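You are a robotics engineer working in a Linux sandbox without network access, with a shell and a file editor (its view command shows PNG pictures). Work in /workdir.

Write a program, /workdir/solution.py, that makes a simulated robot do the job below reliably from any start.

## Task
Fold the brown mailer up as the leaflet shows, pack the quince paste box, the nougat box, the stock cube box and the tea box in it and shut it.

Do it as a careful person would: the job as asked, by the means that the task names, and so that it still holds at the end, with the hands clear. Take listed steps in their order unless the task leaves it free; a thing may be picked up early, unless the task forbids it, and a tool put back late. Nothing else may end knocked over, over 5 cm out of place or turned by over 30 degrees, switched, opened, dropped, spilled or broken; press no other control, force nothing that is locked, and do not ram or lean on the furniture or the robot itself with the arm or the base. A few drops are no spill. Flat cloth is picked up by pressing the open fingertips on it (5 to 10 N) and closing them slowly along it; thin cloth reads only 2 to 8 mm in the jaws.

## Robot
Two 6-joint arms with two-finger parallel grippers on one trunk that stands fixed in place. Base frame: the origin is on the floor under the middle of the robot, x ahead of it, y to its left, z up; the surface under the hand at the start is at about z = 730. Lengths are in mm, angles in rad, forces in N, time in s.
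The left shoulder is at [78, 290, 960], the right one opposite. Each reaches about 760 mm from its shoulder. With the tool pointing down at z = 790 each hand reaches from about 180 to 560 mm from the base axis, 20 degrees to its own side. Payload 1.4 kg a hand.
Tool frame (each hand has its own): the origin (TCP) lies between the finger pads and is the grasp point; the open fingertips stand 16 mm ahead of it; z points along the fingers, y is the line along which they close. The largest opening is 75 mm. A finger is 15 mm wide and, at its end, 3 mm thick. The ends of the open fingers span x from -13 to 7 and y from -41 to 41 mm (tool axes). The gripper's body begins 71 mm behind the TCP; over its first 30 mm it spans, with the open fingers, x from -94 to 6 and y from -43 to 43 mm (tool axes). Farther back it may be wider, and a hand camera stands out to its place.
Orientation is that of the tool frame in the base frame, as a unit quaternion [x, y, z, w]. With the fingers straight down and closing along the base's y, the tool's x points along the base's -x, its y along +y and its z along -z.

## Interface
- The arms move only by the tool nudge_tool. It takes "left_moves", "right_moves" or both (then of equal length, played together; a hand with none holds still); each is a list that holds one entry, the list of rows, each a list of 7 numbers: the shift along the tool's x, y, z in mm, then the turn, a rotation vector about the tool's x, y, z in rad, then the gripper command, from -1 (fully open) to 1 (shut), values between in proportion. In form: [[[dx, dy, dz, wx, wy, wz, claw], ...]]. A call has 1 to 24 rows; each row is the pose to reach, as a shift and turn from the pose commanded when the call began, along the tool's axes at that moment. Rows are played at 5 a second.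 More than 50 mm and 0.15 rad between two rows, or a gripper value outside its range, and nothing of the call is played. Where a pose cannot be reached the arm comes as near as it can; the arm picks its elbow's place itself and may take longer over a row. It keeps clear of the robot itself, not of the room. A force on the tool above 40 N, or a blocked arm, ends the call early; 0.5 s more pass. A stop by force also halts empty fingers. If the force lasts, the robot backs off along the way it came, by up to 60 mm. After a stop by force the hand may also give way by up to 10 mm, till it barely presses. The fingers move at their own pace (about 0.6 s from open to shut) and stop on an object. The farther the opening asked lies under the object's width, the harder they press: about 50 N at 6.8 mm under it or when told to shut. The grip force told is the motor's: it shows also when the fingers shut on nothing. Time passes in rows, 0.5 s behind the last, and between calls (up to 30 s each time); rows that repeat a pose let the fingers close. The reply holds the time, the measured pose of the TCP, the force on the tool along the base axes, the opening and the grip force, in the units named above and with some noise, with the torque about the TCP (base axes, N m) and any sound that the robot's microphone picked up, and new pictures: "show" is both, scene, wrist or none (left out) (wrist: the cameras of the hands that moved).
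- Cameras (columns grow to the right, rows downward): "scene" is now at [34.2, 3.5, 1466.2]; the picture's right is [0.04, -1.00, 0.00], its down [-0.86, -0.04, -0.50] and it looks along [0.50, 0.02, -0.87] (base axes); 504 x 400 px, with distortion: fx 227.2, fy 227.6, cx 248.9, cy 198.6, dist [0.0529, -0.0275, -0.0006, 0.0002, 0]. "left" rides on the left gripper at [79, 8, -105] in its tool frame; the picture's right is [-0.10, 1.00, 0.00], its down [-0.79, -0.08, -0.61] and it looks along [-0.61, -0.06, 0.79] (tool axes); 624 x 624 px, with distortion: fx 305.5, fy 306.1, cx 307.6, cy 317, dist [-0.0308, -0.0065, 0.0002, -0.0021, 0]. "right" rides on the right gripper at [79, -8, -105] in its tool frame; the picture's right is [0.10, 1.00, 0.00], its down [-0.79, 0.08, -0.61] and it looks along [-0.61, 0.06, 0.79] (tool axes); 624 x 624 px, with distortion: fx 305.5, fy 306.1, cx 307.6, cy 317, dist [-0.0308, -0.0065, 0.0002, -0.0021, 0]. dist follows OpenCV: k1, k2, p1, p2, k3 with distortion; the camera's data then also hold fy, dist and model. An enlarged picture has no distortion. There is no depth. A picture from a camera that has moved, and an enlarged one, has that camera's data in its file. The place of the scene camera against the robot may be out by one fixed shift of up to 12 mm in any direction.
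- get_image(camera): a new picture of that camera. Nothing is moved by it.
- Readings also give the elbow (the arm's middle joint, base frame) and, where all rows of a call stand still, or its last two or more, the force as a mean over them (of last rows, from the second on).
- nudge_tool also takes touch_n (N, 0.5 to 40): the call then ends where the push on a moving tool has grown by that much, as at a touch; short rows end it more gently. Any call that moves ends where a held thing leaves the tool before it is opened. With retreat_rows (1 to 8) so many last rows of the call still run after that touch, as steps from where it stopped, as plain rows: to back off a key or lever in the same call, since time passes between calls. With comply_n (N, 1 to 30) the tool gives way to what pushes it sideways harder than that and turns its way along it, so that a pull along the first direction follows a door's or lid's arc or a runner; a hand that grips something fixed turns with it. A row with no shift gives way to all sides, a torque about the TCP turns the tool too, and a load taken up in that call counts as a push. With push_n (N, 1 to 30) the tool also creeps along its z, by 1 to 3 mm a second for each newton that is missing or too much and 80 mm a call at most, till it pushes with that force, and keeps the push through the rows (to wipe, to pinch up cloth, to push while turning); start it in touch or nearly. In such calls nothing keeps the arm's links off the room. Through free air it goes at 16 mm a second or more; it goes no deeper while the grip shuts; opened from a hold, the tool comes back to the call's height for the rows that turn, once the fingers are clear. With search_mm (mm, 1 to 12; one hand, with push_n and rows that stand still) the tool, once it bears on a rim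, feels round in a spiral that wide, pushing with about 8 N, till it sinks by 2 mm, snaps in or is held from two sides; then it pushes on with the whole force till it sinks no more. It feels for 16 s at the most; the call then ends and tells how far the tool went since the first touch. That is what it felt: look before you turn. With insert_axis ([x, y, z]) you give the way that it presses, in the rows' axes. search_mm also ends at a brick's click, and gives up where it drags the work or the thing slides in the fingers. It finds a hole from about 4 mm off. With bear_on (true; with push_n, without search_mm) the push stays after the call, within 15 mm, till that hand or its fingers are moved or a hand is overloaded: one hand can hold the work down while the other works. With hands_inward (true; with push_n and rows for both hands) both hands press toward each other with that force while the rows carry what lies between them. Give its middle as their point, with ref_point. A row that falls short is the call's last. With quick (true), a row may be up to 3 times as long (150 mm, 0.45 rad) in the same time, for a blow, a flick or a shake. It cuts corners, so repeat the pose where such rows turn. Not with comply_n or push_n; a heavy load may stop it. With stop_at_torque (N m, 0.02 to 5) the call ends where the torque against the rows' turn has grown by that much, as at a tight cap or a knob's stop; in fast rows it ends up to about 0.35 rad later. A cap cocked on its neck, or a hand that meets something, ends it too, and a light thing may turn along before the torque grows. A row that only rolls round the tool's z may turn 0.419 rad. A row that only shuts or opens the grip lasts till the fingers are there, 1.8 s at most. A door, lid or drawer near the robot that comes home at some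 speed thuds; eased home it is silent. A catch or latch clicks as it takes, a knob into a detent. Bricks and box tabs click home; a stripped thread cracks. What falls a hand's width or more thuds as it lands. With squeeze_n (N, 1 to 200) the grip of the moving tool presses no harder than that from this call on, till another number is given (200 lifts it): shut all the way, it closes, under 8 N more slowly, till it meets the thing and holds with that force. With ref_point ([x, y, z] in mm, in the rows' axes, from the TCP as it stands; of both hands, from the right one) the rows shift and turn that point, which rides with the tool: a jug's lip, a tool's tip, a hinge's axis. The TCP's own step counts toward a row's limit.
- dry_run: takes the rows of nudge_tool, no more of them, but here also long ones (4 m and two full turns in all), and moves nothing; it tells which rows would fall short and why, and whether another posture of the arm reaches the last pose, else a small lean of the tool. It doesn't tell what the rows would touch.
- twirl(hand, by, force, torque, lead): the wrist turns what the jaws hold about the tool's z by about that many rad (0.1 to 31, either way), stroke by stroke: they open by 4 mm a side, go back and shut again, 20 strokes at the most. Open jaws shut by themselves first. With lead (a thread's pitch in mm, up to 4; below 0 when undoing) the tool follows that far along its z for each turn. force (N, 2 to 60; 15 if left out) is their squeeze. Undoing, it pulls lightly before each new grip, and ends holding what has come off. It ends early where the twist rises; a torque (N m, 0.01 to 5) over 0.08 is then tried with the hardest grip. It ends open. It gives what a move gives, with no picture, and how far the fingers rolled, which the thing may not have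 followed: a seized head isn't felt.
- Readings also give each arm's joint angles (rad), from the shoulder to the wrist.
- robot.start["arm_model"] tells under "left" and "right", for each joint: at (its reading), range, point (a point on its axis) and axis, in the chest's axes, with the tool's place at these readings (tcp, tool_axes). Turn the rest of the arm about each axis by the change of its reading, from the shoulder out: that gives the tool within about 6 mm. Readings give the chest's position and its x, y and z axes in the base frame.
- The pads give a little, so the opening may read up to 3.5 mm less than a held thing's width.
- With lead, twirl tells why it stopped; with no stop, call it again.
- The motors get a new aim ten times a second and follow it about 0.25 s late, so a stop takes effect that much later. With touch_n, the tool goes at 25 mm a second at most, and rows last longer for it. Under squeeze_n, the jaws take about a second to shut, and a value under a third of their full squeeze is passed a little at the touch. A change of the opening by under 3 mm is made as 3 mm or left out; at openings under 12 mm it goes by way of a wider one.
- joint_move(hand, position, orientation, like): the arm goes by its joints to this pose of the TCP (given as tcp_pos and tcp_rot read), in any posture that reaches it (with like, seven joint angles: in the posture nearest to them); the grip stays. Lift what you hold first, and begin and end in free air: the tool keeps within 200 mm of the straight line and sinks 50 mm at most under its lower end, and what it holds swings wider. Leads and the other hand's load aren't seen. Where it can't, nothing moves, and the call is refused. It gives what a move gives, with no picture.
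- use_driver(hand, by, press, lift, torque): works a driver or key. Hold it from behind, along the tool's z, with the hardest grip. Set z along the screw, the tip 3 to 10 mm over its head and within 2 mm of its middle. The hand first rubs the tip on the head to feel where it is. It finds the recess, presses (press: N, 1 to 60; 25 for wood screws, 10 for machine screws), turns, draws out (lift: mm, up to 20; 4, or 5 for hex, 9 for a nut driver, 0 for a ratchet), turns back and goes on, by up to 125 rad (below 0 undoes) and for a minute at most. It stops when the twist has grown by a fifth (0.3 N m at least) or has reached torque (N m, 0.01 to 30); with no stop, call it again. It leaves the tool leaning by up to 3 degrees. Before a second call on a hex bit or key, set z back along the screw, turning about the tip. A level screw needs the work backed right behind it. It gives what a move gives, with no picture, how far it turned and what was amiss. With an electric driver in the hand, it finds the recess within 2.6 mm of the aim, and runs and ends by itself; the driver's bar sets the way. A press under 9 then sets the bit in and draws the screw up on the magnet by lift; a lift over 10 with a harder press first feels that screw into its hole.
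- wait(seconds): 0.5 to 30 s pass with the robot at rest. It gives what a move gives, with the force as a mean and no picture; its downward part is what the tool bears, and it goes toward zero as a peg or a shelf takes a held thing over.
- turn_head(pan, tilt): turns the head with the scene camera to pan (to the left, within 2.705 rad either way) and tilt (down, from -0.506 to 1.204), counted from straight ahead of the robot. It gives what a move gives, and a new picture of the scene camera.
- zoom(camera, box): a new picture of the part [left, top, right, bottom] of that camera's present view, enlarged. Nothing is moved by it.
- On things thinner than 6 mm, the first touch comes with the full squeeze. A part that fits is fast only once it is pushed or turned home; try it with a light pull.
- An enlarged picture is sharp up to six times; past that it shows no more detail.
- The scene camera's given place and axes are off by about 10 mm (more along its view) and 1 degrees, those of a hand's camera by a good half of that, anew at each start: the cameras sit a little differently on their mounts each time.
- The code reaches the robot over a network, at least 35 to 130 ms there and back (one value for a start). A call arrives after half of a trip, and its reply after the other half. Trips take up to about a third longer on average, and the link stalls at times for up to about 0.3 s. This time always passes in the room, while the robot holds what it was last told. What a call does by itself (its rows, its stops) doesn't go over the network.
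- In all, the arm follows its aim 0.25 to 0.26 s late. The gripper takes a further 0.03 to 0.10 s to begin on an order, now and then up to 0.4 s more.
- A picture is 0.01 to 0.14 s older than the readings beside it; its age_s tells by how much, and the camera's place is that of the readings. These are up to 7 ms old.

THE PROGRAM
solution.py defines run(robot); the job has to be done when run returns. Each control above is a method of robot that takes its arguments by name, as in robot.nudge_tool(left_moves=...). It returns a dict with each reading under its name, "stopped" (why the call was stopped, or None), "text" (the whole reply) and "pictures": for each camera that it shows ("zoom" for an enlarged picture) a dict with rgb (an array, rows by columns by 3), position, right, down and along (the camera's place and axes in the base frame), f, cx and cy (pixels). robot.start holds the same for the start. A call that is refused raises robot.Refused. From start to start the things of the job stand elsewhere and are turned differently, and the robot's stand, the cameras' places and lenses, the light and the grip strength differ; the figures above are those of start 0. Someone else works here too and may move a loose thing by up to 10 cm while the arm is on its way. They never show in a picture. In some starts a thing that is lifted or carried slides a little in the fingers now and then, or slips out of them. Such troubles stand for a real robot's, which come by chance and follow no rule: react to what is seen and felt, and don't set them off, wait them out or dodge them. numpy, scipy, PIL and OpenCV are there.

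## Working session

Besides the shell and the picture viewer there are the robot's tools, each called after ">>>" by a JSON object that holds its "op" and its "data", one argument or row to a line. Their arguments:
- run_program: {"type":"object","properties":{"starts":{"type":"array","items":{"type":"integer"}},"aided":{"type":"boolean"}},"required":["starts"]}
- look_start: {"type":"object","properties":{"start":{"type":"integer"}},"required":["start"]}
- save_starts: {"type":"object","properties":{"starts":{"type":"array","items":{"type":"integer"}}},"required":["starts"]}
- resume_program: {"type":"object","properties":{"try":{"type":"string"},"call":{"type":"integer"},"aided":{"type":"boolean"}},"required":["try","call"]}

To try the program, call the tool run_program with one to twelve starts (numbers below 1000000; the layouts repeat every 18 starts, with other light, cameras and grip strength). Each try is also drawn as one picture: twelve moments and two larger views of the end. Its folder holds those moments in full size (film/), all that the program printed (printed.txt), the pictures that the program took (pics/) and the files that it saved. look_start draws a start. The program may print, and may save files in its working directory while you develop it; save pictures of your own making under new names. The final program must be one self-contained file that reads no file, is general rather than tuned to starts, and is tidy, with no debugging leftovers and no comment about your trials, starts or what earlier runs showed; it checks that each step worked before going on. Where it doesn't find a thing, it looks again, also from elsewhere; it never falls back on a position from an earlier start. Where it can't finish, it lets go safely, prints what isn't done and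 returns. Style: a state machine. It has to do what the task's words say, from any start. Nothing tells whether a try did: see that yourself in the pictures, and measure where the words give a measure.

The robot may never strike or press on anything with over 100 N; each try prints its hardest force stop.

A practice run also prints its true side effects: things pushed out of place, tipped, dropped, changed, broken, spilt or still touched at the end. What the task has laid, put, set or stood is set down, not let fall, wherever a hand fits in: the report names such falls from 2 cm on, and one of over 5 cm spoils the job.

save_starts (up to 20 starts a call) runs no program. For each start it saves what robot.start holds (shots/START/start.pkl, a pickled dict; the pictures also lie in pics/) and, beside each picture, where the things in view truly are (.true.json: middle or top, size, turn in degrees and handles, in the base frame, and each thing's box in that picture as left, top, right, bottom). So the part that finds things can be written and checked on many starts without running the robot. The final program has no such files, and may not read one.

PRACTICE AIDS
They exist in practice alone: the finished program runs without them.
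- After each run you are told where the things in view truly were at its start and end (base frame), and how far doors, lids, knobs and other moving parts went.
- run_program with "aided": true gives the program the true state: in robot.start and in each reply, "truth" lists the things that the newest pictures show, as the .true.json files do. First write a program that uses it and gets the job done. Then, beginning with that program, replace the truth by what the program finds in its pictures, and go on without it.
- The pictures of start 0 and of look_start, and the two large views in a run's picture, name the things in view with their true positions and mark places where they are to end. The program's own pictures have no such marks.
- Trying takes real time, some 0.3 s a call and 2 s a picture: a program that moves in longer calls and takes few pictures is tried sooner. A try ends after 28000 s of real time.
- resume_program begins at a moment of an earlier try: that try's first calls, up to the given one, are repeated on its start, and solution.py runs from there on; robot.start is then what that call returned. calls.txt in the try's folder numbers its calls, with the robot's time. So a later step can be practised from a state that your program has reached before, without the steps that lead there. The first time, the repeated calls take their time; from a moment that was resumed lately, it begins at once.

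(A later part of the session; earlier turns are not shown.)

```bash
cd /workdir/dev && ls && wc -l *.py && cat build.sh && ls ../runs | tail -20
```

```text
a_math.py
b_arm.py
bd.sh
build.sh
c_rig.py
clicks.py
d_view.py
dv.py
e_blank.py
e_room.py
ex.sh
f_boxes.py
f_cal.py
fake.py
first_success.txt
g_table.py
h_poses.py
i_bench.py
j_job.py
k_run.py
lg.sh
lg2.sh
lg3.sh
lib.py
lid.sh
lidlog.sh
mklib.sh
old
res.sh
s.py
s2.py
s3.py
sheet.py
sm.py
sub.py
t.py
v1.py
z_dev.py
   106 a_math.py
   158 b_arm.py
   220 c_rig.py
    15 clicks.py
    79 d_view.py
    20 dv.py
   196 e_blank.py
    38 e_room.py
    61 f_boxes.py
    54 f_cal.py
    65 fake.py
    46 g_table.py
   222 h_poses.py
   275 i_bench.py
   735 j_job.py
    32 k_run.py
  2222 lib.py
   330 s.py
    21 s2.py
    14 s3.py
     8 sheet.py
    11 sm.py
     2 sub.py
    11 t.py
    13 v1.py
   125 z_dev.py
  5079 total
cd /workdir/dev; cat a_math.py b_arm.py c_rig.py d_view.py e_blank.py e_room.py f_cal.py f_boxes.py g_table.py h_poses.py i_bench.py j_job.py k_run.py > lib.py; cat lib.py "$@" > ../solution.py; python3 -m py_compile ../solution.py
128_start39
129_start39
130_start39
131_start39
132_start44
133_start44
134_start44
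135_start27
135_start31
135_start33
135_start34
135_start35
135_start41
136_start35
137_start49
137_start53
137_start57
137_start58
137_start62
137_start64
```

```bash
cd /workdir/dev && cat j_job.py
```

```text
# ---------------------------------------------------------------- the job

STATES = ("survey", "calibrate", "lay_out", "clear", "place", "lift", "walls", "prop", "ears", "raise_side", "roll_side", "catch_side",
          "squeeze_side", "lock_side", "pack", "wings", "tuck", "crease", "catch_lid", "shut", "press_lid", "recover")
PLACES = {"quince paste box": (-33, 4, 0), "tea box": (33, 4, 0),           # u, v and the height of the underside
          "stock cube box": (0, -8, 19), "nougat box": (0, -21, 19)}
WAY_IN = (((0, 0, 12),), ((0, -1, 34), (0, -8, 22), (0, -7, 15)))           # straight down, and round the box before it
CALIBRATION_POSES = ((-120, 60, 900, 0, 0, 0), (-30, 170, 850, 0, 0, 85), (-70, 190, 810, -90, 50, 0), (-160, 40, 820, -20, 45, 70),
                     (-60, -60, 830, -90, 15, -60), (-140, 0, 820, 0, 35, -50), (-30, 60, 840, -150, 25, 10), (-90, 20, 800, 0, 0, 20))
SIDE_PANELS = (" outer", " top", " inner")
SIDE_SHAPES = ((0, 0, 0), (8, 41, 0), (50, 3, 3), (52, 46, 66), (90, 85, 95))      # outer wall, top and inner wall, left alone
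LID_SHAPES = [{"lid": lid, "tuck": tuck} for lid, tuck in ((0, 0), (0, 43), (10, 75), (35, 80), (57, 80), (57, 45), (75, 95), (90, 90))]
MIDDLE = pose(None, (*BLANK_MIDDLE, 0))
ROOMY = 390                                         # at a nearer site, a side wall swings up against the robot's plate


def turn_of(base):
    return math.degrees(wrap(yaw_of(base) + math.pi / 2))


def hand_for(box):
    return "left" if box[1, 3] > 0 else "right"


class Job(Bench):
    """The states of the job; each does its step, checks it and gives the name of the next one."""

    def __init__(self, robot):
        super().__init__(robot)
        self.first = self.second = None             # the hands in the order in which they hold the front wall
        self.side = self.site = self.work_x = None  # the second hand's side, and where the mailer is worked on
        self.calibrated, self.locked = [], []
        self.slides, self.missed = 0, Counter()     # how often the blank was slid, and the ways that did not work
        self.failures, self.failed = Counter(), None
        self.lid_rest = 0                           # the angle to which the lid springs back

    # ---- getting ready

    def survey(self):
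        rig = self.rig
        rig.anchor(*SIDE)
        rig.play(*[rig.track(hand).swing(park_pose(hand), 75).hold(2) for hand in SIDE])
        for _ in range(2):
            base, match = spot_blank(rig.look(TABLE_TOP))
            eye, self.base, share = settle_eye(rig.look(corners(base, {}), 40), base)
            if match > 0.6 and share > 0.6:
                break
        else:
            raise Trouble("the flat mailer is not found")
        rig.eye = eye
        self.table = Table(rig.look(TABLE_TOP))
        return "calibrate"

    def calibrate(self):
        rig, hand = self.rig, next(hand for hand in SIDE if hand not in self.calibrated)
        side, views = SIDE[hand], []
        x, y = carry(self.base, MIDDLE[:3, 3])[:2]
        for dx, dy, z, azimuth, tilt, roll in CALIBRATION_POSES:
            goal = pose(tilted(side * azimuth, tilt, side * roll), (max(min(x, 440) + dx, 310), y + side * dy, z))
            if self.reachable(hand, goal, opening=75):
                rig.play(self.reach(hand, goal, 75).hold(2), show="wrist")
                views.append(rig.hand_view(hand))
                views[-1].poses = panel_poses(self.base, {})
        self.park(hand)
        if self.locate() > 3:
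            return "calibrate"
        count, scatter = calibrate(rig.arms[hand], views)
        if count < 4 or scatter > 1.8 or np.abs(rig.arms[hand].errors / ERROR_SPREAD).max() > 4.5:
            rig.arms[hand].set_errors(np.zeros(22))
            raise Trouble(f"the {hand} hand's pictures do not agree with the mailer")
        rig.white[hand] = np.median([view.balance() for view in views], 0)
        self.calibrated.append(hand)
        return "calibrate" if len(self.calibrated) < 2 else "lay_out"

    def lay_out(self):
        """Moves the head camera's place to where the arms say it is, and chooses where to work."""
        rig = self.rig
        drift = np.mean([arm.drift() for arm in rig.arms.values()], 0) * (1, 1, 0)
        for arm in rig.arms.values():
            arm.set_errors(arm.errors - np.r_[drift, np.zeros(19)])
        rig.eye, self.base = shifted(rig.eye, -drift), shifted(self.base, -drift)
        self.table = Table(rig.look(TABLE_TOP))
        self.work_x = max(425, self.table.near + 105)
        nearer = 1 if turn_of(self.base) < 0 else -1
        self.side = max((nearer, -nearer), key=lambda side: min(self.site_at(side)[0, 3], ROOMY))
        self.first, self.second = ("left", "right")[::self.side]
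        self.site = self.site_at(self.side)
        return "clear"

    def site_at(self, side):
        """Where on this side the flat mailer can lie for its first creases, clear of the leaflet."""
        sites = [standing(x, 166 * side, -105 * side) for x in np.arange(self.work_x - 25, 365, -3)]
        return next((site for site in sites if self.table.before_leaflet(corners(site, {})) > 20), sites[-1])

    def packing_grasp(self, name, hand, box, spare=0):
        """The grasp by which a box that lies so can be taken up to be packed, or None."""
        grasps = [flat_pose(0, 0, turn, 0) @ box_grasp(name, 31, 13 if PLACES[name][2] else 15) for turn in (0, math.pi)]
        return next((G for G in grasps if self.reachable(hand, box @ G, shifted(box @ G, UP * 45), opening=75, spare=spare)), None)

    def out_of_the_way(self, name, box, spare=4):
        """Whether a box that lies so is clear of all the folding and can be packed from there."""
        balls, hand = box_balls(name, box), hand_for(box)
        swept = np.linspace(*[carry(T, MIDDLE[:3, 3]) for T in (self.base, self.site)], 8)
        return (np.abs(balls[:, 1]).min() > 395 and room_between(balls, np.c_[swept, np.full(8, 240)]) > 10
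                and all(room_between(balls, box_balls(other, T)) > 30 for other, T in self.boxes.items() if other != name)
                and self.table.within(balls) > 25 and self.packing_grasp(name, hand, box, spare) is not None)

    def places_aside(self, name, hand):
        places = (flat_pose(x, y * SIDE[hand], 0, TABLE + BOXES[name][2] / 2) for y in (435, 420, 465, 495, 525) for x in range(320, 610, 15))
        return (place for place in places if self.out_of_the_way(name, place, 10))

    def plan_clearing(self, name, hand, box):
        """A grasp on the box and a place aside to put it, or None."""
        arm, others = self.rig.arms[hand], [box_balls(other, T) for other, T in self.boxes.items() if other != name]

        def possible(T):
            return self.reachable(hand, T, shifted(T, UP * 45), opening=75)

        def clear_of_others(T):
            balls = arm.balls(arm.solve(T)[0], BOXES[name][1] + 20)
            return all(room_between(balls, other) > -3 for other in others)

        turns = [flat_pose(0, 0, turn, 0) for turn in (0, math.pi)]
        grasps = [turn @ box_grasp(name, tilt) for tilt in (0, 15, -15, 30, -30, 42, -42, 52) for turn in turns]
        grasps = [grasp for grasp in grasps if possible(box @ grasp) and clear_of_others(box @ grasp)]
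        return next(((grasp, place @ turn) for place in self.places_aside(name, hand) if grasps for grasp in grasps for turn in turns
                     if possible(place @ turn @ grasp)), None)

    def put_aside(self, name):
        """Moves a box out of the way, or, if it cannot be taken up where it lies, toward there."""
        rig, hand, plan = self.rig, hand_for(self.boxes[name]), []
        if not self.plan_clearing(name, hand, self.boxes[name]):
            place = next(self.places_aside(name, hand), pose(None, (420, 420 * SIDE[hand], 0)))
            self.drag(name, hand, place[:3, 3])
            return

        def choose_grasp(box):
            plan[:] = self.plan_clearing(name, hand, box) or ()
            if not plan:
                raise Trouble(f"no grasp is found on the {name}")
            return plan[0]

        self.pick(name, hand, choose_grasp)
        grasp, place = plan
        rig.play(self.reach(hand, shifted(place @ grasp, UP * 35), rig.arms[hand].opening), carrying=True)
        self.set_down(hand, place @ grasp)
        rig.play(rig.track(hand).hold(3, min(75, BOXES[name][1] + 24)).line(shifted(place @ grasp, UP * 45)))
        self.boxes[name] = place
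        self.park(hand)

    def clear(self):
        for name in BOXES:
            self.find_box(name)
        astray = {name: box for name, box in self.boxes.items() if not self.out_of_the_way(name, box)}
        if not astray:
            return "place"
        self.put_aside(next((name for name, box in astray.items() if self.plan_clearing(name, hand_for(box), box)), min(astray)))
        return "clear"

    def plan_sliding(self):
        """The hand, the side and the slot by which the blank can be slid farthest toward its site, and its poses on the way."""
        turn = wrap(yaw_of(self.site) - yaw_of(self.base))
        goal = self.site @ MIDDLE @ flat_pose(0, 0, np.clip(turn, -0.12, 0.12), 0)      # the fingertip has play in the slot
        distance, angle = gap(self.base @ MIDDLE, goal)
        way = [blend(self.base @ MIDDLE, goal, share) @ inv(MIDDLE) for share in np.linspace(0, 1, 3 + int(max(distance, 120 * angle) / 24))]
        for i, base in list(enumerate(way))[1:]:
            while self.table.before_leaflet(corners(base, {})) < 15:
                way[i] = base = shifted(base, (-5, 0, 0))
        best = (0,)
        for hand, side, v, lean, flip in itertools.product(SIDE, (1, -1), (29.5, -29.5), (1, -1), (1, -1)):
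            arm, keys = self.rig.arms[hand], [Frame(base, side).pose(slot_key(v, lean, flip)) for base in way]
            if self.reachable(hand, shifted(keys[0], UP * 50), keys[0], opening=14):
                q, steps = arm.solve(keys[0])[0], 0
                for key in keys[1:]:
                    raised = arm.solve(shifted(key, UP * 50), q)[1]
                    q, miss = arm.solve(key, q)
                    if max(miss, raised) > 1 or q[2] < BENT + 0.1 or arm.body_room(q, 14) < 25:
                        break
                    steps += 1
                best = max(best, (steps / 2 ** self.missed[hand, side, (v, lean, flip)], steps, v, lean, hand, side, flip))
        if not best[0]:
            raise Trouble("no way is found to slide the flat mailer")
        _, steps, v, lean, hand, side, flip = best
        return hand, side, (v, lean, flip), way[:steps + 1]

    def at_site(self):
        distance, angle = gap(self.base, self.site)
        too_near = min(self.site[0, 3], ROOMY) - self.base[0, 3]
        return max(distance / 18, angle / 0.07, too_near / 7) < max(1, 0.25 + self.slides / 4)

    def place(self):
        self.locate()
        if self.at_site():
            return "lift"
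        hand, side, slot, way = self.plan_sliding()
        self.rig.play(self.reach(hand, slot_key(*slot, w=50), 14, self.frame(hand, side)))
        if not self.undisturbed():
            return "place"
        track = self.track(hand, side).line(slot_key(*slot, w=9), step=12).hold(2).line(slot_key(*slot), step=3).press(-3 * UP, 2)
        track.line(slot_key(*slot, du=-6), slot_key(*slot, du=6), slot_key(*slot), step=3).hold(2)
        keys, track.frame = [Frame(base, side).pose(slot_key(*slot)) for base in way], Frame()
        for A, B in zip(keys, keys[1:]):
            track.line(B, step=6, turn=0.05, force=1.5 * unit(B[:3, 3] - A[:3, 3] + 1e-6) - 3 * UP)
        self.rig.play(track.hold(2).press(SLACK, 2).line(shifted(keys[-1], UP * 50), step=15))
        self.base, self.slides = way[-1], self.slides + 1
        self.park(hand)
        self.locate()
        if gap(self.base @ MIDDLE, way[-1] @ MIDDLE)[0] > 0.6 * gap(way[0] @ MIDDLE, way[-1] @ MIDDLE)[0] + 5:
            self.missed[hand, side, slot] += 1
        return "place"

    # ---- back wall and front wall

    def lift(self):
        """One hand pins the back wall; the other pushes the front edge toward it till the base rises, and so creases it."""
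        rig, hand = self.rig, self.first
        track = self.approach(self.second, back_pin(70), 0, self.side)
        rig.play(track.line(back_pin(11), step=15).hold(1).line(back_pin(2.6), step=3).press((0, -5, -16)).hold(1))
        if self.angles.get("base", 0) > 12:
            return "walls"

        def arc(tilt, r=165):
            return front_edge(56.5 - r * cosd(tilt), r * sind(tilt))

        track = self.approach(hand, front_edge(-123, 50), 50, self.side)
        track.line(front_edge(-119, 6), step=12).line(front_edge(-119, 0), step=3).hold(1).line(front_edge(-104, 0), step=3).hold(1)
        track.line(front_edge(-109, 0), force=(0, 4, -1)).press((0, 10, -1), 2).hold(1)
        for tilt in np.arange(2.5, 71, 2.5):
            track.line(arc(tilt), force=base_load(tilt, 10, min(2, tilt / 7.5)))
        track.hold(2).line(arc(55), force=base_load(55, 5, 0), step=10).line(arc(40, 170), force=SLACK, step=10)
        rig.play(track.line(arc(40, 240)))
        self.angles["base"] = 20
        self.locate("base")
        if self.angles["base"] < 12:
            raise Trouble("the base has not risen")
        return "walls"

    def pinch_base(self):
        """Pinches the front wall while it is still in line with the risen base."""
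        tilt = self.angles["base"] + 1
        track = self.reach(self.first, front_grip(tilt + 2, 0, 75, tilt + 2), 36, self.frame(self.first, self.side))
        self.rig.play(track.hold(1).line(front_grip(tilt, 0, 24, tilt), step=12).hold(1).hold(4, 0))
        self.check_pinch(self.first, "front wall")

    def walls(self):
        """Rolls the base over the back wall to crease that, lays it down again and creases the front wall."""
        rig, hand, pin, side = self.rig, self.first, self.second, self.side
        if not self.hold:
            self.pinch_base()

        def roll(tilts, load):
            track = self.track(hand, side)
            for tilt in tilts:
                track.line(front_grip(tilt, 0, 24, tilt), step=12, force=front_load(tilt, base_load(tilt, *load(tilt))))
            return track.hold(1)

        def creasing(tilt):
            return min(10, tilt / 9, 21 - tilt / 10), 2.7

        rig.play(roll(np.linspace(self.angles["base"] + 5, 92, 8), creasing), self.track(pin, side).press((0, -3, -9), 10))
        self.angles = {"base": 92}
        rig.play(self.track(pin, side).press((0, 0, -4), 1).line(shifted(back_pin(6), (0, 20, 0)), step=10, force=SLACK)
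                 .line(shifted(back_pin(33), (-35, 140, 0))))
        self.park(pin)
        peak = next((tilt for tilt in (138, 134, 130) if self.reachable(hand, self.frame(hand, side).pose(front_grip(tilt, 0, 24, tilt)))), 126)
        rig.play(roll(np.linspace(102, peak, 4), creasing).press(front_load(peak, (0, -4, -13))).hold(1))
        track = roll(np.linspace(peak - 8, 80, 6), lambda tilt: ((tilt - 80) / 7.5, (tilt - 80) / 30))
< truncated lines 270-435 >
....see_side() < 80 or not self.failures["lock_side"]):
            raise Trouble(f"the {hand} side wall is not locked")
        self.angles.update({hand + " outer": 90, hand + " top": 89, hand + " inner": 91, "back": 88})
        self.locked.append(hand)
        if len(self.locked) == 2:
            self.bring(self.packing_site("left"))
        self.let_go(87)
        self.locate("back", "lid")
        return "ears" if len(self.locked) < 2 else "pack"

    # ---- packing

    def packing_site(self, hand):
        """Where the mailer stands for this hand to lay a box lengthwise: turned so that the wrist passes the lid."""
        return standing(self.work_x, 0, 27 * SIDE[hand])

    def push_back(self, hand, tool):
        """With the front finger, pushes the box just laid in back against the back wall."""
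        def finger(v, roll):
            R = rot(U * math.radians(roll)) @ (inv(self.base) @ tool)[:3, :3]
            return touching(R, (7, -np.sign(R[1, 1]) * 27.5, 16), (0, v, 28))

        track = self.track(hand, 1).line(finger(-35, 13), step=5)
        for v in range(-30, 13, 6):
            track.line(finger(v, np.interp(v, (-35, 0), (13, 25))))
        self.rig.play(track.hold(2).line(finger(-2, 25), step=5).line(shifted(finger(-2, 25), (0, -20, 70)), step=12))

    def pack(self):
        rig, name = self.rig, next((name for name in PLACES if name not in self.packed), None)
        if name is None:
            return "wings"
        self.find_box(name)
        hand, (u, v, w) = hand_for(self.boxes[name]), PLACES[name]
        self.locate("lid")
        if self.packing_grasp(name, hand, self.boxes[name], 2) is None:
            self.put_aside(name)
            return "pack"
        distance, angle = gap(self.base, self.packing_site(hand))
        if (w and angle > 0.12) or distance > 30:
            self.take_hold(hand)
            self.bring(self.packing_site(hand))
            self.let_go(89)
            self.locate("lid")

        def choose_grasp(box):
            grasp = self.packing_grasp(name, hand, box)
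            if grasp is None:
                raise Trouble(f"no grasp is found on the {name}")
            return grasp

        grasp = self.pick(name, hand, choose_grasp)
        tail = (-SIDE[hand] * U if w else slope(0))
        place = flat_pose(u, v, 0 if w else math.pi / 2, HALF + w + BOXES[name][2] / 2)
        place = max((place @ flat_pose(0, 0, turn, 0) for turn in (0, math.pi)), key=lambda T: -(T @ grasp)[:3, 2] @ tail)
        for _ in range(3):
            rig.play(self.reach(hand, shifted(self.base @ place @ grasp, UP * (72 - w)), rig.arms[hand].opening).hold(1), carrying=True)
            self.check_grip(hand, name)
            if self.undisturbed():
                break
        tool = self.base @ place @ grasp
        rig.play(rig.track(hand).line(shifted(tool, UP * (72 - w)), step=8), carrying=True)
        self.set_down(hand, tool, np.array(WAY_IN[name == "nougat box"]) @ self.base[:3, :3].T)
        rig.play(rig.track(hand).hold(3, BOXES[name][1] + 5))
        if name == "stock cube box":
            self.push_back(hand, tool)
            place = shifted(place, (0, 36, 0))
        else:
            rig.play(rig.track(hand).line(shifted(tool, UP * (75 - w)), step=12))
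        self.packed[name] = place
        self.park(hand)
        self.locate("lid")
        if box_shown(rig.look(corners(self.base, self.angles)), name, self.base @ place) < 0.5:
            raise Trouble(f"the {name} does not lie in its place")
        return "pack"

    # ---- shutting

    def twist_wing(self, hand, first):
        """Pinches a wing and turns it about its crease, as a push on the flat wing would bend the lid instead."""
        self.rig.play(self.approach(hand, wing_pinch(first, 72), 36).line(wing_pinch(first), step=12).hold(1).hold(4, 0))
        self.check_pinch(hand, "wing")
        track = self.track(hand)
        for angle in (*np.linspace(first + 6, 70, 10), 70, 58, 46, 35):
            track.line(wing_pinch(angle), force=np.r_[SLACK, -140 * UP * (len(track.rows) < 12)])
        self.rig.play(track.hold(3, 30).line(wing_pinch(35, 72)))
        self.angles[hand + " wing"] = 33

    def wings(self):
        """Folds a wing, and presses it nearly flat on the lid so that it springs back to a right angle."""
        rig, hand = self.rig, next((hand for hand in SIDE if self.angles.get(hand + " wing", 0) < 82), None)
        if hand is None:
            return "tuck"
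        self.take_hold(OTHER[hand])
        name, site = hand + " wing", standing(self.work_x - 12, 0, 0)
        if gap(self.base, site)[0] > 12 or gap(self.base, site)[1] > 0.06:
            self.bring(site)
        rig.play(self.holding(89, 10, 250).hold(1))
        self.locate("lid")
        if self.angles.get(name, 0) < 30:
            self.twist_wing(hand, self.angles.get(name, 0))
        first = self.angles[name]
        track = self.approach(hand, wing_pose(first, off=18, r=72), 50).line(wing_pose(first, off=18), step=15)
        for angle in np.linspace(first, 120, 8):
            push = min(3.6, (angle - first) / 8)
            track.line(wing_pose(angle, give=2 * push * cosd(angle)), force=push * wing_push(angle), step=8)
        for angle, opening, push in ((130, 38, 3), (142, 28, 2), (152, 20, 1), (159, 15, 0)):
            track.line(wing_pose(angle, opening, 1.5), opening=opening, force=push * wing_push(110), step=5).hold(1)
        rig.play(track.hold(3))
        track = self.track(hand).line(wing_pose(130, 42), opening=42, step=8).line(wing_pose(90, 58, 9), opening=58, step=10)
        rig.play(track.hold(1).line(shifted(wing_pose(90, 58, 9), (60, 0, 25))))
        self.angles[name] = 88
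        self.park(hand)
        self.let_go(89)
        self.see_wing(name)
        if self.angles[name] < 82:
            raise Trouble(f"the {name} is not folded")
        return "wings"

    def see_wing(self, name):
        self.recognise([{name: angle} for angle in (0, 30, 60, 88)], "lid", name)

    def tuck(self):
        rig, hand = self.rig, "right"
        rig.play(self.approach(hand, tuck_pinch(0, 75), 40).line(tuck_pinch(0), step=12).hold(1).hold(4, 0))
        self.check_pinch(hand, "tuck flap")
        track = self.track(hand).press(tuck_load(0, 0, 4), 2)
        for tuck in range(8, 89, 8):
            track.line(tuck_pinch(tuck), force=tuck_load(tuck, min(220, tuck * 20), 4, min(2.2, tuck / 10)))
        track.hold(2)
        for tuck in (76, 65, 54, 44):
            track.line(tuck_pinch(tuck), force=tuck_load(tuck, (tuck - 44) * 5, (tuck - 44) / 11))
        rig.play(track.hold(3, 40).line(tuck_pinch(44, 75)))
        self.angles["tuck"] = 43
        return "crease"

    def cornering(self, track, corner, steps):
        """Leads a track through these steps of a way to take the corner between the tuck and the lid."""
        for step in steps:
            T, opening, load = corner(*step)
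            track.line(T, opening=opening, step=5, force=load)
        return track

    def crease(self):
        """Folds the tuck farther, till its corner with the lid is cradled between the fingertips."""
        start, opening, _ = corner_press(0, 43, 44, 8, 8)
        track = self.approach("right", shifted(start, UP * 20), opening).line(start, step=10)
        self.cornering(track, corner_press, [(1, 45, 44, 8), (6, 50, 44, 8), (11, 56, 44, 8), (14, 62, 44, 8), (16, 68, 44, 8), (17, 74, 43, 7),
                                             (17, 80, 42, 6), (17, 86, 41, 4), (16, 92, 40), (15, 98, 39), (14, 104, 38), (13, 110, 37),
                                             (12, 118, 36), (12, 126, 35)])
        self.rig.play(self.cornering(track, corner_cradle, [(12, 132), (15, 132), (19, 132)]).hold(1))
        self.angles["lid"] = 19
        return "shut"

    def see_lid(self):
        """From above, the lid hardly changes the mailer's outline: a hand's camera looks at it from the side."""
        self.rig.play(self.reach("right", LID_VIEW, 75, self.frame("right")).hold(2), show="wrist")
        view = self.rig.hand_view("right")
        self.park("right")
        base, self.angles, _ = best_fit(view, [(self.base, {**self.angles, **shape}) for shape in LID_SHAPES], ("lid", "tuck"))
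        self.angles["lid"] = min(self.angles["lid"], 90)
        return self.angles["lid"], self.angles["tuck"]

    def catch_lid(self):
        """Cradles the corner again, with the tuck creased already; the other hand keeps the mailer from sliding back."""
        self.lid_rest = lid = self.angles["lid"] = self.angles["lid"] - 2
        tuck = min(self.angles["tuck"], 95)
        if lid > 20 and self.reachable("left", self.frame("left").pose(back_stop(76, 5))):
            track = self.approach("left", back_stop(85, 45), 0).line(back_stop(76, 12), step=12).line(back_stop(66, 10), step=3)
            self.rig.play(track.hold(1).line(back_stop(66, 4), step=2).press(-8 * UP).hold(1))
        steps = [(lid, angle, np.clip((angle - tuck) / (132 - tuck), 0, 1), np.interp(lid + angle, (105, 135), (12, 0)), lid)
                 for angle in np.linspace(tuck - 15, 132, 12)]
        start, opening, _ = corner_cradle(*steps[0])
        track = self.approach("right", shifted(start, UP * 35), opening).line(start, step=8)
        self.rig.play(self.cornering(track, corner_cradle, steps).hold(1))
        return "shut"

    def shut(self):
        """Brings the tuck's end in behind the front wall, lets it spring against that and swings the finger away from it."""
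        rig, hand, cradle = self.rig, "right", functools.partial(corner_cradle, rest=self.lid_rest)
        swing = [((lid - 3.5, 132), (lid, 132)) for lid in np.arange(67, self.angles["lid"] + 3, -7)[::-1]]
        self.angles.update(lid=40, tuck=85)
        if rig.lag(hand)[2] < -10:
            raise Trouble("the lid has slipped from the fingers")
        for steps in (*swing, ((69, 127, 0.8), (70, 122, 0.6)), ((70, 116, 0.5), (70, 110, 0.4))):
            rig.correct(hand)
            rig.play(self.cornering(self.track(hand), cradle, steps).hold(1))
        rig.correct(hand)
        track = self.cornering(self.track(hand), cradle, ((70, 104, 0.3), (70, 98, 0)))
        for lid, pitch in ((72, 68), (75, 82), (79, 95)):
            track.line(lid_press(lid, pitch), opening=55, step=4, force=-4 * UP).hold(2)
        return self.press_down(track)

    def press_lid(self):
        """Comes down on a lid that is nearly shut."""
        start = lid_press(self.angles["lid"], 100)
        return self.press_down(self.approach("right", shifted(start, UP * 35), 55).line(start, step=6))

    def press_down(self, track):
        rig, shut = self.rig, lid_press(90, 100)
        rig.play(track.line(lid_press(84, 100), step=4, force=-6 * UP).hold(2).line(shut, step=4, force=-8 * UP).hold(5))
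        rig.play(self.track("right").press(SLACK).line(shifted(shut, UP * 15), step=4).line(shifted(shut, UP * 110)),
                 self.track("left").press(SLACK))
        self.angles.update(lid=60, tuck=90)
        self.free("left")
        if self.see_lid()[0] < 84:
            raise Trouble("the lid does not stay shut")
        return "done"

    # ---- after a step has failed

    def stop_work(self, keep_hold=False):
        """Takes the force off both hands and frees them, the one that holds the front wall last."""
        rig = self.rig
        rig.rest(0.5)
        rig.anchor(*SIDE)
        rig.take_over()
        holder = self.hold.hand if self.hold else self.first or "left"
        self.free(OTHER[holder])
        if not (keep_hold and self.hold and self.pinches(holder)):
            self.free(holder)

    def recover(self):
        """Frees the hands, sees what shape the mailer has and gives the state to go on from."""
        stage = STATES.index(self.failed)
        self.stop_work(keep_hold=STATES.index("prop") <= stage <= STATES.index("lock_side") and not self.failures["recover"])
        if stage <= STATES.index("place"):
            if self.failed != "survey":
                self.locate()
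            return self.failed
        if stage <= STATES.index("prop"):
            return self.recover_walls()
        if stage <= STATES.index("lock_side"):
            return self.recover_side()
        if self.failed == "pack":
            self.locate("lid")
            return "pack"
        if self.failed == "wings":
            for hand in SIDE:
                self.see_wing(hand + " wing")
            return "wings"
        return self.recover_lid()

    def recover_walls(self):
        leg = self.second + " back ear"
        if not self.hold:
            shapes = ((0, 0, 0), (20, 0, 0), (45, 0, 0), (65, 0, 0), (65, 0, 62), (0, 35, 62), (-2, 67, 62))
            self.recognise([dict(zip(("base", "back", "front", leg), (*shape, 0))) for shape in shapes], "base", "back")
            if self.angles["back"] > 67:
                self.angles[leg] = -70
                return "ears"
            if self.angles["front"]:
                self.angles["back"] += self.angles["base"]
                self.take_hold(self.first, (self.side, 0))
        if self.hold:
            self.locate("back", "lid")
            return "prop" if self.angles["back"] > 52 else self.tip_back()
        if self.angles["base"] < 3:
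            self.angles = {}
            return "clear"
        self.angles["back"] = 0
        if self.angles["base"] > 12 and not self.at_site():
            self.pinch_base()
            self.slide(self.first, [self.site], 0)
            self.free(self.first)
            self.locate("base")
        return "lift"

    def tip_back(self):
        """Lays a back wall that has sunk down on the table again, to crease it anew."""
        self.bring(self.site)
        tilt, track = max(self.angles["back"], 20), self.track(self.first, self.side)
        for share in np.linspace(0.2, 1, 5):
            track.line(front_grip(89 + share * (tilt - 27), 0, 24, share * tilt), step=12)
        self.rig.play(track.hold(1))
        self.angles = {"base": tilt, "front": 62}
        self.locate("base")
        return "lift"

    def recover_side(self):
        if len(self.locked) == 2:
            if self.hold:
                self.let_go(87)
            self.locate("back", "lid")
            return "pack"
        outer = self.see_side()
        if outer < 15:
            if self.hold:
                self.let_go(87 if self.locked else 62)
            return "ears"
        if not self.hold:
            self.take_hold(OTHER[self.side_hand()])
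        self.rig.play(self.holding(88 if self.locked else 86, 13, 200).hold(1))
        self.locate(*self.loose)
        return "catch_side" if outer < 80 else "lock_side"

    def recover_lid(self):
        self.recognise(LID_SHAPES)
        lid, tuck = self.see_lid()
        if lid < 20 and tuck < 55:
            return "tuck" if tuck < 28 else "crease"
        return "catch_lid" if lid < 67 else "press_lid"
```

```bash
cd /workdir/dev && sed -n 268,437p j_job.py
```

```text
        rig.play(roll(np.linspace(102, peak, 4), creasing).press(front_load(peak, (0, -4, -13))).hold(1))
        track = roll(np.linspace(peak - 8, 80, 6), lambda tilt: ((tilt - 80) / 7.5, (tilt - 80) / 30))
        for tilt in range(70, -1, -10):
            moment = min(300, (80 - tilt) * 13)
            track.line(front_grip(80, 0, 24, tilt), step=12, force=front_load(80, -(2 + moment / 113 / max(cosd(tilt), 0.5)) * UP, moment))
        track.hold(1)
        for angle, moment in ((100, 300), (112, 300), (120, 300), (90, 130)):
            track.line(front_grip(angle, 0), force=front_load(angle, -6 * UP, moment)).hold(2)
        rig.play(track)
        self.check_pinch(hand, "front wall")
        self.hold, self.angles = Hold(hand, side, 0, 24), {"front": 90, "back": 65}
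        self.locate("back", "lid")
        if self.angles["back"] < 52:
            raise Trouble("the back wall does not stay up")
        return "prop"

    def prop(self):
        """Bends a back ear backward as a leg, which keeps the back wall up till the first side wall holds it."""
        rig, hand, side = self.rig, self.second, self.side
        turned = [standing(self.base[0, 3], 130 * side, -60 * side), standing(self.work_x + 15, 110 * side, -35 * side)]
        self.bring(*turned)
        rig.play(self.holding(60, 10).hold(1))
        self.angles["front"] = 62
        self.locate("back", "lid")
        start = prop_pose(0, -20)
        track = self.approach(hand, shifted(start, (35, 0, 45)), 0).line(start, step=15)
        for angle in np.linspace(0, -140, 11):
            down = np.interp(-angle, (0, 25, 60, 110), (0, 1.5, 1.5, 0))
            track.line(prop_pose(angle), force=-min(1.8, -angle / 11) * wing_push(angle) - down * UP)
        track.hold(2)
        for angle in (-120, -100, -80, -60, -45):
            track.line(prop_pose(angle), force=-max(0, (-angle - 65) / 35) * wing_push(angle))
        rig.play(track.line(shifted(prop_pose(-45), (35, 0, 45))))
        self.angles.update({hand + " back ear": -70, "back": 69})
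        self.park(hand)
        self.let_go(62)
        self.angles["base"] = -3
        self.locate("base", "back", "lid")
        if self.angles["back"] < 67:
            raise Trouble("the back wall is not propped up")
        return "ears"

    # ---- ears and side walls

    def side_hand(self):
        """The hand whose side of the mailer is to be folded next."""
        return self.second if self.locked else self.first

    def fold_ear(self, hand, end):
        name, wall = (hand + " back ear", self.angles["back"]) if end > 0 else (hand + " front ear", 89)
        first, last = self.angles.get(name, 0), 175 if end > 0 else 152
        start = ear_pose(end, wall, first, 24)
        track = self.approach(hand, shifted(start, (55, 0, 55)), 0).line(start, step=15)
        for angle in np.linspace(first, last, int((last - first) / 15) + 1):
            track.line(ear_pose(end, wall, angle), force=min(1.8, (angle - first) / 11) * ear_push(end, wall, angle))
        track.hold(2)
        for angle in (135, 115, 95, 75, 60):
            track.line(ear_pose(end, wall, angle), force=max(0, (angle - 85) / 40) * ear_push(end, wall, angle))
        self.rig.play(track.line(shifted(ear_pose(end, wall, 60), (55, 0, 55))))
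        self.angles[name] = 80

    def ears(self):
        hand = self.side_hand()
        self.take_hold(OTHER[hand])
        self.bring(standing(self.work_x, 0, -8 * self.side * len(self.locked)))
        self.angles["back"] = 88 if self.locked else 80
        self.rig.play(self.holding(89, 11, 120).hold(1))
        self.locate("back", "lid")
        for end in (1, -1):
            self.fold_ear(hand, end)
        self.locate("back", "lid")
        return "raise_side"

    def raise_side(self):
        """The holding hand lifts the mailer so that a finger gets under the side wall, which then raises it."""
        rig, hand = self.rig, self.side_hand()
        angle, lift = (87, 34) if self.locked else (82, 36)
        under = shifted(side_pose(0, 0), UP * 12)
        track = self.reach(hand, shifted(under, (55, 0, 30)), 0, self.frame(hand)).line(shifted(under, (50, 0, 0)), step=15)
        rig.play(track, self.holding(angle + 3, lift=lift))
        rig.play(self.track(hand).line(under, step=12).hold(1))
        rig.play(self.track(hand).line(side_pose(20, 26), step=8), self.holding(angle).press(front_load(angle, -13 * UP, 80)).hold(1))
        self.angles.update({hand + " outer": 14, hand + " top": 6, hand + " inner": 6})
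        self.locate(hand + " outer", hand + " inner", "back", "lid")
        return self.stand_side(self.track(hand), 25)

    def stand_side(self, track, first):
        """With a fingertip behind the side wall, pushes that on from this angle till it is upright."""
        hand = self.side_hand()
        for outer in range(first, 91, 5):
            track.line(side_pose(outer, outer + min(14, outer - 19)), force=1.9 * side_push(outer + 20))
        self.rig.play(track.hold(1))
        self.rig.play(self.holding(88 if self.locked else 86, 13, 200).hold(1))
        self.angles.update({hand + " outer": 89, hand + " top": 7, hand + " inner": 6, hand + " front ear": 90, hand + " back ear": 90})
        self.locate("back", "lid")
        return "roll_side"

    def roll_side(self):
        """Rolls the inner wall over the ears, till the fingers stand astride the double wall."""
        track = self.track(self.side_hand())
        for inner, opening in ((120, 0), (135, 10), (150, 24), (165, 36), (180, 36)):
            track.line(side_pose(90, inner, opening), opening=opening, step=6, force=7.5 * side_push(inner))
        return self.straddle_side(track.hold(1), ((36, 53, 10, 8), (33, 46, 9, 4), (29, 36, 6, 0)))

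    def straddle_side(self, track, steps):
        for opening, w, down, clear in steps:
            track.line(shifted(side_fork(opening, w), clear * U), opening=opening, force=-down * UP, step=4).hold(2)
        self.rig.play(track)
        return "squeeze_side"

    def catch_side(self):
        """Gets hold again of a side wall that has sprung back, rolled over or not."""
        hand = self.side_hand()
        outer, top, inner = (self.angles[hand + name] for name in SIDE_PANELS)
        if top + inner < 60:
            start = shifted(side_pose(outer, outer + top + inner), -15 * side_push(outer))
            return self.stand_side(self.approach(hand, shifted(start, (45, 0, 0)), 0).line(start, step=12), 5 * int(outer / 5))
        start = side_lever(outer, 18, 10)
        track = self.approach(hand, shifted(start, (35, 0, 35)), 38).line(start, step=12)
        for share in np.linspace(0, 1, 9):
            angle = outer + (90 - outer) * share
            track.line(side_lever(angle, 18), step=6, force=5 * share * side_push(angle))
        return self.straddle_side(track.hold(2).line(side_lever(90, 0), turn=0.06), ((33, 43, 8, -5), (29, 36, 6, 0)))

    def squeeze_side(self):
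        """Squeezes the double wall, in small steps for a light grip, and strokes the inner wall down, its tabs into their slots."""
        rig, hand = self.rig, self.side_hand()
        rig.clicks = 0
        rig.play(self.track(hand).line(side_fork(25, 27, 4), opening=25, force=SLACK, step=8).hold(2))
        if rig.lag(hand)[2] > 12:
            raise Trouble(f"the fingers are not astride the {hand} side wall")
        for wide, push in ((22, 13), (19, 16)):
            for opening in range(wide, 12, -3) if rig.clicks < 2 else ():
                rig.play(self.track(hand).hold(2, opening).line(side_fork(opening, 24, 7), step=8).hold(1))
            if rig.clicks < 2:
                rig.play(self.track(hand).press((push, 0, 0)).press((push, 1.5, -10), 2).press((push, 3.3, -23), 8).hold(1).press(SLACK))
        rig.play(self.track(hand).hold(3, 30).line(side_fork(26, 75)))
        self.angles.update({hand + " outer": 90, hand + " top": 85, hand + " inner": 95})
        if rig.clicks < 2:
            self.park(hand)
            if self.see_side() < 80:
                raise Trouble(f"the {hand} side wall has sprung back")
        self.locate("back", "lid")
        return "lock_side"

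    def see_side(self):
        """Finds the shape of the side wall in work; gives the angle of its outer wall."""
        names = [self.side_hand() + name for name in SIDE_PANELS]
        self.recognise([dict(zip(names, shape)) for shape in SIDE_SHAPES], names[0], "back", "lid")
        return self.angles[names[0]]

    def lock_side(self):
        """Presses on the double wall, each time nearer to its inner edge, till the fingertips pass inside it."""
        rig, hand, way, presses = self.rig, self.side_hand(), np.array([-0.1, 0.15, -1]), 0
        self.approach(hand, side_top(96, 80), 0)
        for u in (96, 93, 90, 87, 84, 105, 102, 99):
            rig.play(self.track(hand).line(side_top(u, 72)).hold(3))
            rig.correct(hand, 0.8)
            rig.play(self.track(hand).line(side_top(u, 68)).hold(2).line(side_top(u, 60), step=3, force=6 * way).hold(2))
            track, on_wall = self.track(hand), rig.lag(hand)[2] > -7
            if on_wall:
                track.press(14 * way, 2).hold(1).press(22 * way, 2).hold(3)
            rig.play(track.press(SLACK).line(side_top(u, 80)))
            presses += on_wall
            if presses and not on_wall:
                break
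        self.park(hand)
        if rig.clicks < 2 and (self.see_side() < 80 or not self.failures["lock_side"]):
            raise Trouble(f"the {hand} side wall is not locked")
        self.angles.update({hand + " outer": 90, hand + " top": 89, hand + " inner": 91, "back": 88})
```

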